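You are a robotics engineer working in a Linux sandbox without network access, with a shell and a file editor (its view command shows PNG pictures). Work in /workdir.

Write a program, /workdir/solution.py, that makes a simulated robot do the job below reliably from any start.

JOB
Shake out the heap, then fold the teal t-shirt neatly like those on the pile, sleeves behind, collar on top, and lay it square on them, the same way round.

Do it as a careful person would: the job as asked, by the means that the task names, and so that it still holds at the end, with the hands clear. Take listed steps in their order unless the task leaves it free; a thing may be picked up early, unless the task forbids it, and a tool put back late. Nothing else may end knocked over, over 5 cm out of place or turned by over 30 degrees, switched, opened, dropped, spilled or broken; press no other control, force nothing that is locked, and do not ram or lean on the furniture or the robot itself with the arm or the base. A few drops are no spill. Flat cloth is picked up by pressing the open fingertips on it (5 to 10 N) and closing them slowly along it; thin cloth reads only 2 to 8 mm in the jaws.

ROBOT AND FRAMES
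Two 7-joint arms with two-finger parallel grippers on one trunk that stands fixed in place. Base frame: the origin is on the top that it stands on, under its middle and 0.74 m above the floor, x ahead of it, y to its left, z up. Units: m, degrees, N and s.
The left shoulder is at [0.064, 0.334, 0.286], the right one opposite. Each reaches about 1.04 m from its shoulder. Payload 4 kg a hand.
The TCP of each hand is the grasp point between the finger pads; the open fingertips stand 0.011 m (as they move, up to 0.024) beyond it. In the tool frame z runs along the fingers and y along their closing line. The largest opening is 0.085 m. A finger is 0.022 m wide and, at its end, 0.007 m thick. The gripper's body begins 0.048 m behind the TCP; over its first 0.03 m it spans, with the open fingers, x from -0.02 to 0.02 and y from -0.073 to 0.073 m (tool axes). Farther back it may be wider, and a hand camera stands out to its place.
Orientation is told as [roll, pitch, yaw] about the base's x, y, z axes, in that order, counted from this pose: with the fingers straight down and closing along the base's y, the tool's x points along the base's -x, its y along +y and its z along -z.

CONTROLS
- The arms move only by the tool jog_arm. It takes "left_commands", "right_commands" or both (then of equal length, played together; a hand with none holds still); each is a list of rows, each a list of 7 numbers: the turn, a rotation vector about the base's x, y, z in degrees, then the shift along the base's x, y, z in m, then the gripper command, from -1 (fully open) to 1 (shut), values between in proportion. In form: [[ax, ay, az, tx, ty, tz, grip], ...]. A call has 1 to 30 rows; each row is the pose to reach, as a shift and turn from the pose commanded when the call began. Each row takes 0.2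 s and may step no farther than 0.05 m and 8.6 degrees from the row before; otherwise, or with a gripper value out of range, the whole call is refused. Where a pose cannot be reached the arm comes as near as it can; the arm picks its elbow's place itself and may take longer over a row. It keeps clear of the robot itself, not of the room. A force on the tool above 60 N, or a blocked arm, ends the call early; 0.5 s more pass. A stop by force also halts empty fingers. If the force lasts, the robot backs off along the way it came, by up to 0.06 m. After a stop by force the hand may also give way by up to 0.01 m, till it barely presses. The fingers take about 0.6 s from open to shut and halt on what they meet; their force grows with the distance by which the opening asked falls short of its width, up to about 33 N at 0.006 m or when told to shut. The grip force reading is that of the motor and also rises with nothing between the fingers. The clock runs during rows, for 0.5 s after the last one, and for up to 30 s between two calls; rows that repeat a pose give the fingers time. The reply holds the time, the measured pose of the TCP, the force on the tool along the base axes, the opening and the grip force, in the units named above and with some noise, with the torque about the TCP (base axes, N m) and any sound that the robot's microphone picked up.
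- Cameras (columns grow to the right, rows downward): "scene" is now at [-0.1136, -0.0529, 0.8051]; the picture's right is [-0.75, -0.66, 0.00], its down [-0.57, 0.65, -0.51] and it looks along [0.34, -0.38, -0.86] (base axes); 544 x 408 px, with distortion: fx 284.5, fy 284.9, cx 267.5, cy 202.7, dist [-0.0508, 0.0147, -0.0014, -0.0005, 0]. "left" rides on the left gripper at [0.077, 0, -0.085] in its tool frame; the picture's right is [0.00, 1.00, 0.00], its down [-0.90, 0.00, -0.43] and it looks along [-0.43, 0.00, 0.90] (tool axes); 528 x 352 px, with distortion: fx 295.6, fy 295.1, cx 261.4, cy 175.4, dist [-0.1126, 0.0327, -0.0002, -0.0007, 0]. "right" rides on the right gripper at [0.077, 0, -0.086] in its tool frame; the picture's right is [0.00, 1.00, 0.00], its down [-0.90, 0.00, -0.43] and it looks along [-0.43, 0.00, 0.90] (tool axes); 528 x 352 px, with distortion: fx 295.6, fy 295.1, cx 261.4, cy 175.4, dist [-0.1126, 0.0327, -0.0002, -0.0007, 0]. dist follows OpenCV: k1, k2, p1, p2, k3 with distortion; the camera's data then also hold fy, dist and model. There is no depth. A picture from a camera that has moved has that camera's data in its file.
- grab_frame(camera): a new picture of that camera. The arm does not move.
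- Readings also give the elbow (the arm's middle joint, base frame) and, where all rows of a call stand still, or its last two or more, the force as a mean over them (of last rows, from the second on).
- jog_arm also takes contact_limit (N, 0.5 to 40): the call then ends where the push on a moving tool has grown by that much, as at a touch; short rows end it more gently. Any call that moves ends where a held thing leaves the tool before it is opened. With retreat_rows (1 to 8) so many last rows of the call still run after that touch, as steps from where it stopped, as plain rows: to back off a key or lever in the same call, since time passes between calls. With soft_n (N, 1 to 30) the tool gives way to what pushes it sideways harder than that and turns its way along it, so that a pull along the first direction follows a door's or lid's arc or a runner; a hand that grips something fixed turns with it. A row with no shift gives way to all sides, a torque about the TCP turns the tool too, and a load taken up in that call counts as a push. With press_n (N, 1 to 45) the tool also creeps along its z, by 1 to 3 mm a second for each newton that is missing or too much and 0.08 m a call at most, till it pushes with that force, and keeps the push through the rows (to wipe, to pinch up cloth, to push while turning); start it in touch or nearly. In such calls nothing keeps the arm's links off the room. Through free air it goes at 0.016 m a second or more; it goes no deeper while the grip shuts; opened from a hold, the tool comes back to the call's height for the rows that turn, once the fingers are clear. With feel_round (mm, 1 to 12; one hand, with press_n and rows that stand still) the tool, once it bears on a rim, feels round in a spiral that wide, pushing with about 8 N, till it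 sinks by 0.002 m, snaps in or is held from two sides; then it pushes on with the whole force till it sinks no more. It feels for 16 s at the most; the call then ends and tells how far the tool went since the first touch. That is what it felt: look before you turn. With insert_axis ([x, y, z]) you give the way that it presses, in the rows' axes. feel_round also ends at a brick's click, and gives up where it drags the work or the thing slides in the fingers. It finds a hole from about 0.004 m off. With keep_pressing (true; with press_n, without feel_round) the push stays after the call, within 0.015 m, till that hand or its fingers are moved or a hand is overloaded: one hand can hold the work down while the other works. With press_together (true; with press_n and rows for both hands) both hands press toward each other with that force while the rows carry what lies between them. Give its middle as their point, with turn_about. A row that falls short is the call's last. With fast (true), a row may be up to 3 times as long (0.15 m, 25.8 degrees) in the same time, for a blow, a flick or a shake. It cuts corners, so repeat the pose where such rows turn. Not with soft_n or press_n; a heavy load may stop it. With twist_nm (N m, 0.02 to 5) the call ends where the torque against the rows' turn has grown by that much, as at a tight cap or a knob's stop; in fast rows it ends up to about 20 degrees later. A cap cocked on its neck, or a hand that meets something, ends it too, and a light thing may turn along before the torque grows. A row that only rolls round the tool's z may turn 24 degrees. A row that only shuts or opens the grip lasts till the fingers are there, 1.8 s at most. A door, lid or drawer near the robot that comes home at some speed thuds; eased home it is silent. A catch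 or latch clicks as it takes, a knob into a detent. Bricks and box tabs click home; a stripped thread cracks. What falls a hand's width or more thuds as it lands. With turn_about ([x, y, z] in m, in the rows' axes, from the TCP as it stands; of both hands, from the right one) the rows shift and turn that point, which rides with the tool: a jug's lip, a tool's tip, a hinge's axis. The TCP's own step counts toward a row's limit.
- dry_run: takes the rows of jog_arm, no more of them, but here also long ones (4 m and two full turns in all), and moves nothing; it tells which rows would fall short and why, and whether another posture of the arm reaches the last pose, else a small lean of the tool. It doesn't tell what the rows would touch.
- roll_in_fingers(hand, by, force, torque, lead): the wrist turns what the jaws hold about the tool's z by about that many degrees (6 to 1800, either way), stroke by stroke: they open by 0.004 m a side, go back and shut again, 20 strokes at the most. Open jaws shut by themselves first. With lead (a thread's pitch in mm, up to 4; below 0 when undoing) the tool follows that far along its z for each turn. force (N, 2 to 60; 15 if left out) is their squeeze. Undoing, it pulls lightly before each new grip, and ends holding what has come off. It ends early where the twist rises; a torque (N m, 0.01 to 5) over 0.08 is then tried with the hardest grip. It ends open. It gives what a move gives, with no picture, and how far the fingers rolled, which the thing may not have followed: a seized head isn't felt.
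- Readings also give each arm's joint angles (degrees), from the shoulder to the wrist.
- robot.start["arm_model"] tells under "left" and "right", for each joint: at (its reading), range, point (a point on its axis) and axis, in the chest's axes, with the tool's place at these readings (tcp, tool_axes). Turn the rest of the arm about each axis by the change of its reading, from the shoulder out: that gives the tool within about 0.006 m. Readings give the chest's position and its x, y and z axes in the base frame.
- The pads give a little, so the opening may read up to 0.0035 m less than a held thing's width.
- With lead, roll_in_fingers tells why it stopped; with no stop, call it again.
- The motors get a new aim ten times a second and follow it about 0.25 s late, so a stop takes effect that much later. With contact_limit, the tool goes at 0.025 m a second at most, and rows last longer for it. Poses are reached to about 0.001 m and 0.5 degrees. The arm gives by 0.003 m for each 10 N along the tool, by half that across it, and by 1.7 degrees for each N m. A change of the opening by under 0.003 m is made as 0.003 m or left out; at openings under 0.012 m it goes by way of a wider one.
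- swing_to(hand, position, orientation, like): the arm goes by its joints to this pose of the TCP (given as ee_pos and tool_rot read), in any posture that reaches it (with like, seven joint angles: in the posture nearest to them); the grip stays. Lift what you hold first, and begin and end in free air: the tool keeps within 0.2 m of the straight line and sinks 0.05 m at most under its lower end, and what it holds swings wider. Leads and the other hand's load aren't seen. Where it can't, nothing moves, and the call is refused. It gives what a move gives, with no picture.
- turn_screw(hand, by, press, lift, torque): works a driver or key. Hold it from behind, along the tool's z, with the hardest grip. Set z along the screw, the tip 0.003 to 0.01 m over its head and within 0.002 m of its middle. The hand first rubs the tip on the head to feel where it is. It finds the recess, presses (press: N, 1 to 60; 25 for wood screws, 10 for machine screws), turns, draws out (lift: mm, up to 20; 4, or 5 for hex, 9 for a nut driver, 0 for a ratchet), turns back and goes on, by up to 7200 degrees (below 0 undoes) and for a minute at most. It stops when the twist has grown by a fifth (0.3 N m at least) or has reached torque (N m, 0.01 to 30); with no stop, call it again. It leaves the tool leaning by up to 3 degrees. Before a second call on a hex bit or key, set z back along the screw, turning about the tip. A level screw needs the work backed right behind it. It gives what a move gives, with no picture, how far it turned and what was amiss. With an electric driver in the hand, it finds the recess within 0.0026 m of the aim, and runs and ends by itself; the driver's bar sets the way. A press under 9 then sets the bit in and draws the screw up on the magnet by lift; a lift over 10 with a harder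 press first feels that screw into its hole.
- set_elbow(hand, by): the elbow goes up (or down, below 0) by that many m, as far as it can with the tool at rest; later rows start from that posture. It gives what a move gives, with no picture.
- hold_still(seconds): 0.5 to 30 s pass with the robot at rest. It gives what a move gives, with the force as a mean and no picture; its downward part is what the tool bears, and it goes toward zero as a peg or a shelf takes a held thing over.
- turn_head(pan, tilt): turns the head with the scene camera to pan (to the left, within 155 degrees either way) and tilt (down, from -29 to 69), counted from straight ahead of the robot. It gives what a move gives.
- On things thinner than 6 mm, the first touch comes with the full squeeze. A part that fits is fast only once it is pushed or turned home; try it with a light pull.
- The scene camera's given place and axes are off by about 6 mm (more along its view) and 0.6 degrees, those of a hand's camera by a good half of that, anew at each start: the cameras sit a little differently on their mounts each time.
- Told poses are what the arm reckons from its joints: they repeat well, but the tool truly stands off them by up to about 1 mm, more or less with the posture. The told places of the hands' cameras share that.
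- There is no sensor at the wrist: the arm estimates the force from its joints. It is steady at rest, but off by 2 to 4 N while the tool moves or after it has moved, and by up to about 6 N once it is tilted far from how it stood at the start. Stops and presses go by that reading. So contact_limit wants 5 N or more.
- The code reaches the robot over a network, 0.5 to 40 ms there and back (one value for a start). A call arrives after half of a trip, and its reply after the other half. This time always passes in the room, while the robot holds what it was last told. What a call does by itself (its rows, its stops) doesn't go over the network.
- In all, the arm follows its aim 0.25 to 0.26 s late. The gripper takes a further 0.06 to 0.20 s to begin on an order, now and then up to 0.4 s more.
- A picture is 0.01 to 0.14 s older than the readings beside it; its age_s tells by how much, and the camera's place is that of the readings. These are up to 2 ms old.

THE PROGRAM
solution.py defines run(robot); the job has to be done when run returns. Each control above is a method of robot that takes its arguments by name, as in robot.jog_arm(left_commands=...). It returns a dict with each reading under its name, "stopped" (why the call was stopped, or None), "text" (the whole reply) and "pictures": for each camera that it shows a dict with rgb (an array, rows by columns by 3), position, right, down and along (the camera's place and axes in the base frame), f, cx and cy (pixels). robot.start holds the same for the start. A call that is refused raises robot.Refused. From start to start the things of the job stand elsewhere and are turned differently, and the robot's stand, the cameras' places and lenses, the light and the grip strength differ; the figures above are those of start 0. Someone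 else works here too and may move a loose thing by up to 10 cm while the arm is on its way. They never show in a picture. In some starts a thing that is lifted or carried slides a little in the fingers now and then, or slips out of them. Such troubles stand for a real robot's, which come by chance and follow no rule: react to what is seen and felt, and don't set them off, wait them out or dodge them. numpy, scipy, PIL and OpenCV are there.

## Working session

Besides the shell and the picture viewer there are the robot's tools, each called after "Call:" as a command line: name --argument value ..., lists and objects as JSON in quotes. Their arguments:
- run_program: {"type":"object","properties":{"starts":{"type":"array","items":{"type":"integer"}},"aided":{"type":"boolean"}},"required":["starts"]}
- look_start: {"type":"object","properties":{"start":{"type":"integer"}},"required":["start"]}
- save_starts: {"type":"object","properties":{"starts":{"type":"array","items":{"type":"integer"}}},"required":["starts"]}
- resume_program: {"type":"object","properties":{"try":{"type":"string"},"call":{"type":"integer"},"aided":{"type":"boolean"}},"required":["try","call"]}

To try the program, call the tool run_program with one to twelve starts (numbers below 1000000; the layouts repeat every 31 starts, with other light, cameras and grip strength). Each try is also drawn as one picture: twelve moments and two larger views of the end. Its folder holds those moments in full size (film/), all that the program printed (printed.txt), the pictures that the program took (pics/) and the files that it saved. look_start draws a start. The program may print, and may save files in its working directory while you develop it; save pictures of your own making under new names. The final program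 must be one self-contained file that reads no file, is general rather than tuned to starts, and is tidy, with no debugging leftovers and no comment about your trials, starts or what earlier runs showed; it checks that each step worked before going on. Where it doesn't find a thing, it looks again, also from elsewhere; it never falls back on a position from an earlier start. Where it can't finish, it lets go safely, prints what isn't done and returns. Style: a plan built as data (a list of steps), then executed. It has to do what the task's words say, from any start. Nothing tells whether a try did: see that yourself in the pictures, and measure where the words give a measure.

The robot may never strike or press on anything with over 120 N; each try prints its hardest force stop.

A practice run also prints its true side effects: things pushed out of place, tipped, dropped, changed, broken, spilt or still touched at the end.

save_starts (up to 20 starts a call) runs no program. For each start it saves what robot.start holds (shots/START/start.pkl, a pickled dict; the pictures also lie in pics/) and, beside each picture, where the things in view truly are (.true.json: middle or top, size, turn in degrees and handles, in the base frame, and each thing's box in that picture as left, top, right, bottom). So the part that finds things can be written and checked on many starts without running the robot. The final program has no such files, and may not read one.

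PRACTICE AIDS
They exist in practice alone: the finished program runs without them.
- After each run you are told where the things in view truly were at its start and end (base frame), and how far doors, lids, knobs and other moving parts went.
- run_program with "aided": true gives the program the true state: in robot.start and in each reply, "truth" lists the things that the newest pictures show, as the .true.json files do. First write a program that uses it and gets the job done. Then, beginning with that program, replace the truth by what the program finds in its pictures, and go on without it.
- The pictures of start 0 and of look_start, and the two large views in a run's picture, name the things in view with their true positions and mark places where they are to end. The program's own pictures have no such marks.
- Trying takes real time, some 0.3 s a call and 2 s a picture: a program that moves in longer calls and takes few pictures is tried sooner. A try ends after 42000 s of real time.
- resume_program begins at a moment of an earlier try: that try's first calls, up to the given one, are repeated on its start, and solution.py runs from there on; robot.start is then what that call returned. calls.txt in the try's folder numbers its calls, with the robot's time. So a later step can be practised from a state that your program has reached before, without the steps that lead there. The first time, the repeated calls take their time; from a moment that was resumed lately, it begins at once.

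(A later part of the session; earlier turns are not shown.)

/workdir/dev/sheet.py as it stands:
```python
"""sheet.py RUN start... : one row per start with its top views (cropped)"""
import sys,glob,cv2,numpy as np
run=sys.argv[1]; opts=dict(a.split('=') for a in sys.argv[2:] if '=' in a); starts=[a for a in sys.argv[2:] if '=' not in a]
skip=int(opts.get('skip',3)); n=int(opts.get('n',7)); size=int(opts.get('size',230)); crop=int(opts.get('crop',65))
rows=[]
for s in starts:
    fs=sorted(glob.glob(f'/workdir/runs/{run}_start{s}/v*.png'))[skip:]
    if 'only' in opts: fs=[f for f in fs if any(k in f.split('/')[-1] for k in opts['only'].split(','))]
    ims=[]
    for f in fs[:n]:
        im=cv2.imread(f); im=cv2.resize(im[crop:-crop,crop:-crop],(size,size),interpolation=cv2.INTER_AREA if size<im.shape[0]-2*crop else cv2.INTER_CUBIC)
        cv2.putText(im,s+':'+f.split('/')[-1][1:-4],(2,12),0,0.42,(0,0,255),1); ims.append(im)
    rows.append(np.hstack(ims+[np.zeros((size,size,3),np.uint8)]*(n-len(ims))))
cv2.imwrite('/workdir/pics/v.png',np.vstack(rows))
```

Call:
run_program --starts '[94,95,97,99,109,111,114,119,98,106,113,110]' --aided true

```text
start 94: the program ran to its end; ended at 245 s after 82 calls; force stops 0; side effects: none; picture: runs/018_start94/film.png
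truly, at the start (base frame, m): teal t-shirt middle [0.184, 0.133, 0.031], its own corners (two of the hem, then the upper outer ends) [[0.118, 0.176, 0.001], [0.181, 0.139, 0.002], [0.162, 0.022, 0.001], [0.188, 0.226, 0.001]], the middle of its top edge [0.236, 0.062, 0.005], 20% lying open; folded teal t-shirt middle [0.358, -0.109, 0.031], turned -137.0 degrees; folded teal t-shirt middle [0.35, -0.116, 0.01], turned -140.0 degrees
truly, at the end (base frame, m): teal t-shirt middle [0.365, -0.116, 0.056], its own corners (two of the hem, then the upper outer ends) [[0.464, -0.18, 0.055], [0.405, -0.192, 0.054], [0.369, -0.142, 0.047], [0.359, -0.04, 0.056]], the middle of its top edge [0.468, -0.175, 0.064], 30% lying open; folded teal t-shirt middle [0.358, -0.109, 0.031], turned -137.0 degrees; folded teal t-shirt middle [0.35, -0.116, 0.01], turned -140.0 degrees

start 95: the program ran to its end; ended at 242 s after 83 calls; force stops 0; side effects: none; picture: runs/018_start95/film.png
truly, at the start (base frame, m): teal t-shirt middle [0.195, 0.06, 0.031], its own corners (two of the hem, then the upper outer ends) [[0.121, 0.085, 0.001], [0.191, 0.065, 0.002], [0.202, -0.053, 0.001], [0.176, 0.151, 0.001]], the middle of its top edge [0.263, 0.005, 0.005], 21% lying open; folded teal t-shirt middle [0.382, -0.15, 0.031], turned -138.0 degrees; folded teal t-shirt middle [0.372, -0.157, 0.01], turned -140.0 degrees
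truly, at the end (base frame, m): teal t-shirt middle [0.377, -0.162, 0.053], its own corners (two of the hem, then the upper outer ends) [[0.443, -0.21, 0.059], [0.346, -0.295, 0.002], [0.377, -0.269, 0.058], [0.352, -0.102, 0.056]], the middle of its top edge [0.468, -0.212, 0.077], 30% lying open; folded teal t-shirt middle [0.382, -0.15, 0.031], turned -138.0 degrees; folded teal t-shirt middle [0.372, -0.157, 0.01], turned -140.0 degrees

start 97: the program ran to its end; ended at 352 s after 124 calls; force stops 0; side effects: none; picture: runs/018_start97/film.png
truly, at the start (base frame, m): teal t-shirt middle [0.252, 0.08, 0.031], its own corners (two of the hem, then the upper outer ends) [[0.186, 0.121, 0.001], [0.249, 0.086, 0.002], [0.232, -0.031, 0.001], [0.254, 0.173, 0.001]], the middle of its top edge [0.306, 0.011, 0.005], 21% lying open; folded teal t-shirt middle [0.4, -0.13, 0.031], turned -128.0 degrees; folded teal t-shirt middle [0.399, -0.134, 0.01], turned -131.0 degrees
truly, at the end (base frame, m): teal t-shirt middle [0.311, -0.056, 0.027], its own corners (two of the hem, then the upper outer ends) [[0.454, -0.187, 0.067], [0.461, -0.126, 0.061], [0.282, 0.063, 0.023], [0.218, -0.012, 0.028]], the middle of its top edge [0.166, 0.059, 0.002], 52% lying open; folded teal t-shirt middle [0.408, -0.118, 0.031], turned -125.0 degrees
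Giving up, as the right hand caught no cloth. Not done: fold it in half, collar on top; lay it square on the pile; see that it lies square on the pile

start 99: the program ran to its end; ended at 194 s after 66 calls; force stops 0; side effects: none; picture: runs/018_start99/film.png
truly, at the start (base frame, m): teal t-shirt middle [0.16, 0.148, 0.031], its own corners (two of the hem, then the upper outer ends) [[0.095, 0.19, 0.001], [0.158, 0.153, 0.002], [0.138, 0.037, 0.001], [0.164, 0.241, 0.001]], the middle of its top edge [0.213, 0.077, 0.005], 21% lying open; folded teal t-shirt middle [0.395, -0.071, 0.031], turned -136.0 degrees; folded teal t-shirt middle [0.388, -0.077, 0.01], turned -138.0 degrees
truly, at the end (base frame, m): teal t-shirt middle [0.352, -0.027, 0.027], its own corners (two of the hem, then the upper outer ends) [[0.54, -0.059, 0.044], [0.437, -0.121, 0.057], [0.147, -0.118, 0.007], [0.456, 0.157, 0.008]], the middle of its top edge [0.217, 0.104, 0.002], 67% lying open; folded teal t-shirt middle [0.395, -0.071, 0.031], turned -136.0 degrees; folded teal t-shirt middle [0.388, -0.077, 0.01], turned -138.0 degrees
Giving up, as the right hand caught no cloth. Not done: shake out the heap; lay the shirt out face down; see that it lies flat; fold one side and its sleeve onto the back; fold the other side onto the back; fold it in half, collar on top; lay it square on the pile; see that it lies square on the pile

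start 109: the program ran to its end; ended at 289 s after 98 calls; force stops 0; side effects: none; picture: runs/018_start109/film.png
truly, at the start (base frame, m): teal t-shirt middle [0.142, 0.108, 0.031], its own corners (two of the hem, then the upper outer ends) [[0.086, 0.162, 0.001], [0.141, 0.114, 0.002], [0.099, 0.003, 0.001], [0.164, 0.198, 0.001]], the middle of its top edge [0.179, 0.028, 0.005], 20% lying open; folded teal t-shirt middle [0.372, -0.097, 0.031], turned -142.0 degrees; folded teal t-shirt middle [0.36, -0.106, 0.01], turned -145.0 degrees
truly, at the end (base frame, m): teal t-shirt middle [0.315, -0.037, 0.025], its own corners (two of the hem, then the upper outer ends) [[0.404, -0.222, 0.063], [0.448, -0.166, 0.059], [0.402, 0.128, 0.003], [0.124, -0.098, 0.001]], the middle of its top edge [0.196, 0.117, 0.002], 73% lying open; folded teal t-shirt middle [0.372, -0.098, 0.031], turned -142.0 degrees
Giving up, as the shirt lies face up. Not done: see that it lies flat; fold one side and its sleeve onto the back; fold the other side onto the back; fold it in half, collar on top; lay it square on the pile; see that it lies square on the pile

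start 111: the program ran to its end; ended at 358 s after 128 calls; force stops 0; side effects: none; picture: runs/018_start111/film.png
truly, at the start (base frame, m): teal t-shirt middle [0.152, 0.143, 0.031], its own corners (two of the hem, then the upper outer ends) [[0.082, 0.178, 0.001], [0.149, 0.148, 0.002], [0.141, 0.03, 0.001], [0.146, 0.235, 0.001]], the middle of its top edge [0.21, 0.077, 0.005], 21% lying open; folded teal t-shirt middle [0.385, -0.098, 0.031], turned -137.0 degrees; folded teal t-shirt middle [0.377, -0.104, 0.01], turned -139.0 degrees
truly, at the end (base frame, m): teal t-shirt middle [0.422, -0.127, 0.051], its own corners (two of the hem, then the upper outer ends) [[0.474, -0.112, 0.047], [0.428, -0.174, 0.048], [0.413, -0.14, 0.063], [0.538, -0.08, 0.001]], the middle of its top edge [0.508, -0.135, 0.014], 30% lying open; folded teal t-shirt middle [0.385, -0.098, 0.031], turned -137.0 degrees; folded teal t-shirt middle [0.377, -0.104, 0.01], turned -139.0 degrees

start 114: the program ran to its end; ended at 227 s after 82 calls; force stops 0; side effects: none; picture: runs/018_start114/film.png
truly, at the start (base frame, m): teal t-shirt middle [0.167, 0.1, 0.031], its own corners (two of the hem, then the upper outer ends) [[0.094, 0.129, 0.001], [0.163, 0.105, 0.002], [0.168, -0.013, 0.001], [0.152, 0.192, 0.001]], the middle of its top edge [0.232, 0.041, 0.005], 21% lying open; folded teal t-shirt middle [0.397, -0.119, 0.031], turned -124.0 degrees; folded teal t-shirt middle [0.397, -0.122, 0.01], turned -127.0 degrees
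truly, at the end (base frame, m): teal t-shirt middle [0.411, -0.116, 0.056], its own corners (two of the hem, then the upper outer ends) [[0.527, -0.124, 0.039], [0.438, -0.208, 0.058], [0.369, -0.109, 0.047], [0.426, -0.045, 0.056]], the middle of its top edge [0.516, -0.185, 0.041], 30% lying open; folded teal t-shirt middle [0.397, -0.119, 0.031], turned -124.0 degrees; folded teal t-shirt middle [0.397, -0.122, 0.01], turned -127.0 degrees

start 119: the program ran to its end; ended at 288 s after 99 calls; force stops 0; side effects: none; picture: runs/018_start119/film.png
truly, at the start (base frame, m): teal t-shirt middle [0.157, 0.122, 0.031], its own corners (two of the hem, then the upper outer ends) [[0.12, 0.19, 0.001], [0.157, 0.128, 0.002], [0.084, 0.035, 0.001], [0.205, 0.201, 0.001]], the middle of its top edge [0.168, 0.034, 0.005], 20% lying open; folded teal t-shirt middle [0.349, -0.104, 0.031], turned -127.0 degrees; folded teal t-shirt middle [0.348, -0.108, 0.01], turned -130.0 degrees
truly, at the end (base frame, m): teal t-shirt middle [0.311, -0.086, 0.029], its own corners (two of the hem, then the upper outer ends) [[0.412, 0.119, 0.003], [0.466, -0.132, 0.064], [0.433, -0.179, 0.06], [0.106, 0.021, 0.007]], the middle of its top edge [0.2, -0.213, 0.009], 68% lying open
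Giving up, as the shirt doesn't lie flat. Not done: see that it lies flat; fold one side and its sleeve onto the back; fold the other side onto the back; fold it in half, collar on top; lay it square on the pile; see that it lies square on the pile

start 98: the program ran to its end; ended at 320 s after 114 calls; force stops 0; side effects: none; picture: runs/018_start98/film.png
truly, at the start (base frame, m): teal t-shirt middle [0.587, 0.054, 0.031], its own corners (two of the hem, then the upper outer ends) [[0.573, 0.13, 0.001], [0.589, 0.059, 0.002], [0.491, -0.006, 0.001], [0.657, 0.114, 0.001]], the middle of its top edge [0.571, -0.033, 0.005], 21% lying open; folded teal t-shirt middle [0.596, -0.239, 0.031], turned 180.0 degrees; folded teal t-shirt middle [0.586, -0.238, 0.01], turned 177.0 degrees
truly, at the end (base frame, m): teal t-shirt middle [0.62, -0.233, 0.054], its own corners (two of the hem, then the upper outer ends) [[0.656, -0.309, 0.045], [0.557, -0.282, 0.055], [0.582, -0.227, 0.049], [0.637, -0.245, 0.061]], the middle of its top edge [0.619, -0.325, 0.043], 28% lying open; folded teal t-shirt middle [0.596, -0.239, 0.031], turned 180.0 degrees; folded teal t-shirt middle [0.586, -0.238, 0.01], turned 177.0 degrees

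start 106: the program ran to its end; ended at 301 s after 103 calls; force stops 0; side effects: none; picture: runs/018_start106/film.png
truly, at the start (base frame, m): teal t-shirt middle [0.509, 0.074, 0.031], its own corners (two of the hem, then the upper outer ends) [[0.5, 0.151, 0.001], [0.511, 0.079, 0.002], [0.409, 0.02, 0.001], [0.583, 0.13, 0.001]], the middle of its top edge [0.488, -0.012, 0.005], 20% lying open; folded teal t-shirt middle [0.578, -0.238, 0.031], turned -179.0 degrees; folded teal t-shirt middle [0.569, -0.237, 0.01], turned 178.0 degrees
truly, at the end (base frame, m): teal t-shirt middle [0.602, -0.209, 0.056], its own corners (two of the hem, then the upper outer ends) [[0.639, -0.29, 0.045], [0.561, -0.277, 0.055], [0.584, -0.173, 0.051], [0.608, -0.192, 0.046]], the middle of its top edge [0.575, -0.312, 0.046], 28% lying open; folded teal t-shirt middle [0.578, -0.238, 0.031], turned -179.0 degrees; folded teal t-shirt middle [0.569, -0.237, 0.01], turned 178.0 degrees

start 113: the program ran to its end; ended at 299 s after 107 calls; force stops 0; side effects: none; picture: runs/018_start113/film.png
truly, at the start (base frame, m): teal t-shirt middle [0.489, 0.089, 0.031], its own corners (two of the hem, then the upper outer ends) [[0.467, 0.164, 0.001], [0.491, 0.095, 0.002], [0.4, 0.019, 0.001], [0.553, 0.157, 0.001]], the middle of its top edge [0.482, 0.001, 0.005], 20% lying open; folded teal t-shirt middle [0.424, -0.227, 0.031], turned -171.0 degrees; folded teal t-shirt middle [0.422, -0.229, 0.01], turned -173.0 degrees
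truly, at the end (base frame, m): teal t-shirt middle [0.42, -0.171, 0.041], its own corners (two of the hem, then the upper outer ends) [[0.467, 0.006, 0.01], [0.465, -0.044, 0.014], [0.317, -0.205, 0.009], [0.454, -0.229, 0.043]], the middle of its top edge [0.433, -0.326, 0.043], 41% lying open; folded teal t-shirt middle [0.424, -0.227, 0.031], turned -171.0 degrees; folded teal t-shirt middle [0.422, -0.229, 0.01], turned -173.0 degrees

start 110: the program ran to its end; ended at 292 s after 113 calls; force stops 0; side effects: none; picture: runs/018_start110/film.png
truly, at the start (base frame, m): teal t-shirt middle [0.523, 0.077, 0.031], its own corners (two of the hem, then the upper outer ends) [[0.525, 0.155, 0.001], [0.526, 0.082, 0.002], [0.416, 0.038, 0.001], [0.604, 0.122, 0.001]], the middle of its top edge [0.489, -0.004, 0.005], 20% lying open; folded teal t-shirt middle [0.503, -0.241, 0.031], turned 176.0 degrees; folded teal t-shirt middle [0.49, -0.239, 0.01], turned 173.0 degrees
truly, at the end (base frame, m): teal t-shirt middle [0.517, -0.26, 0.059], its own corners (two of the hem, then the upper outer ends) [[0.554, -0.349, 0.052], [0.562, -0.128, 0.016], [0.481, -0.223, 0.042], [0.555, -0.314, 0.047]], the middle of its top edge [0.497, -0.341, 0.043], 27% lying open; folded teal t-shirt middle [0.503, -0.241, 0.031], turned 176.0 degrees; folded teal t-shirt middle [0.49, -0.239, 0.01], turned 173.0 degrees
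```

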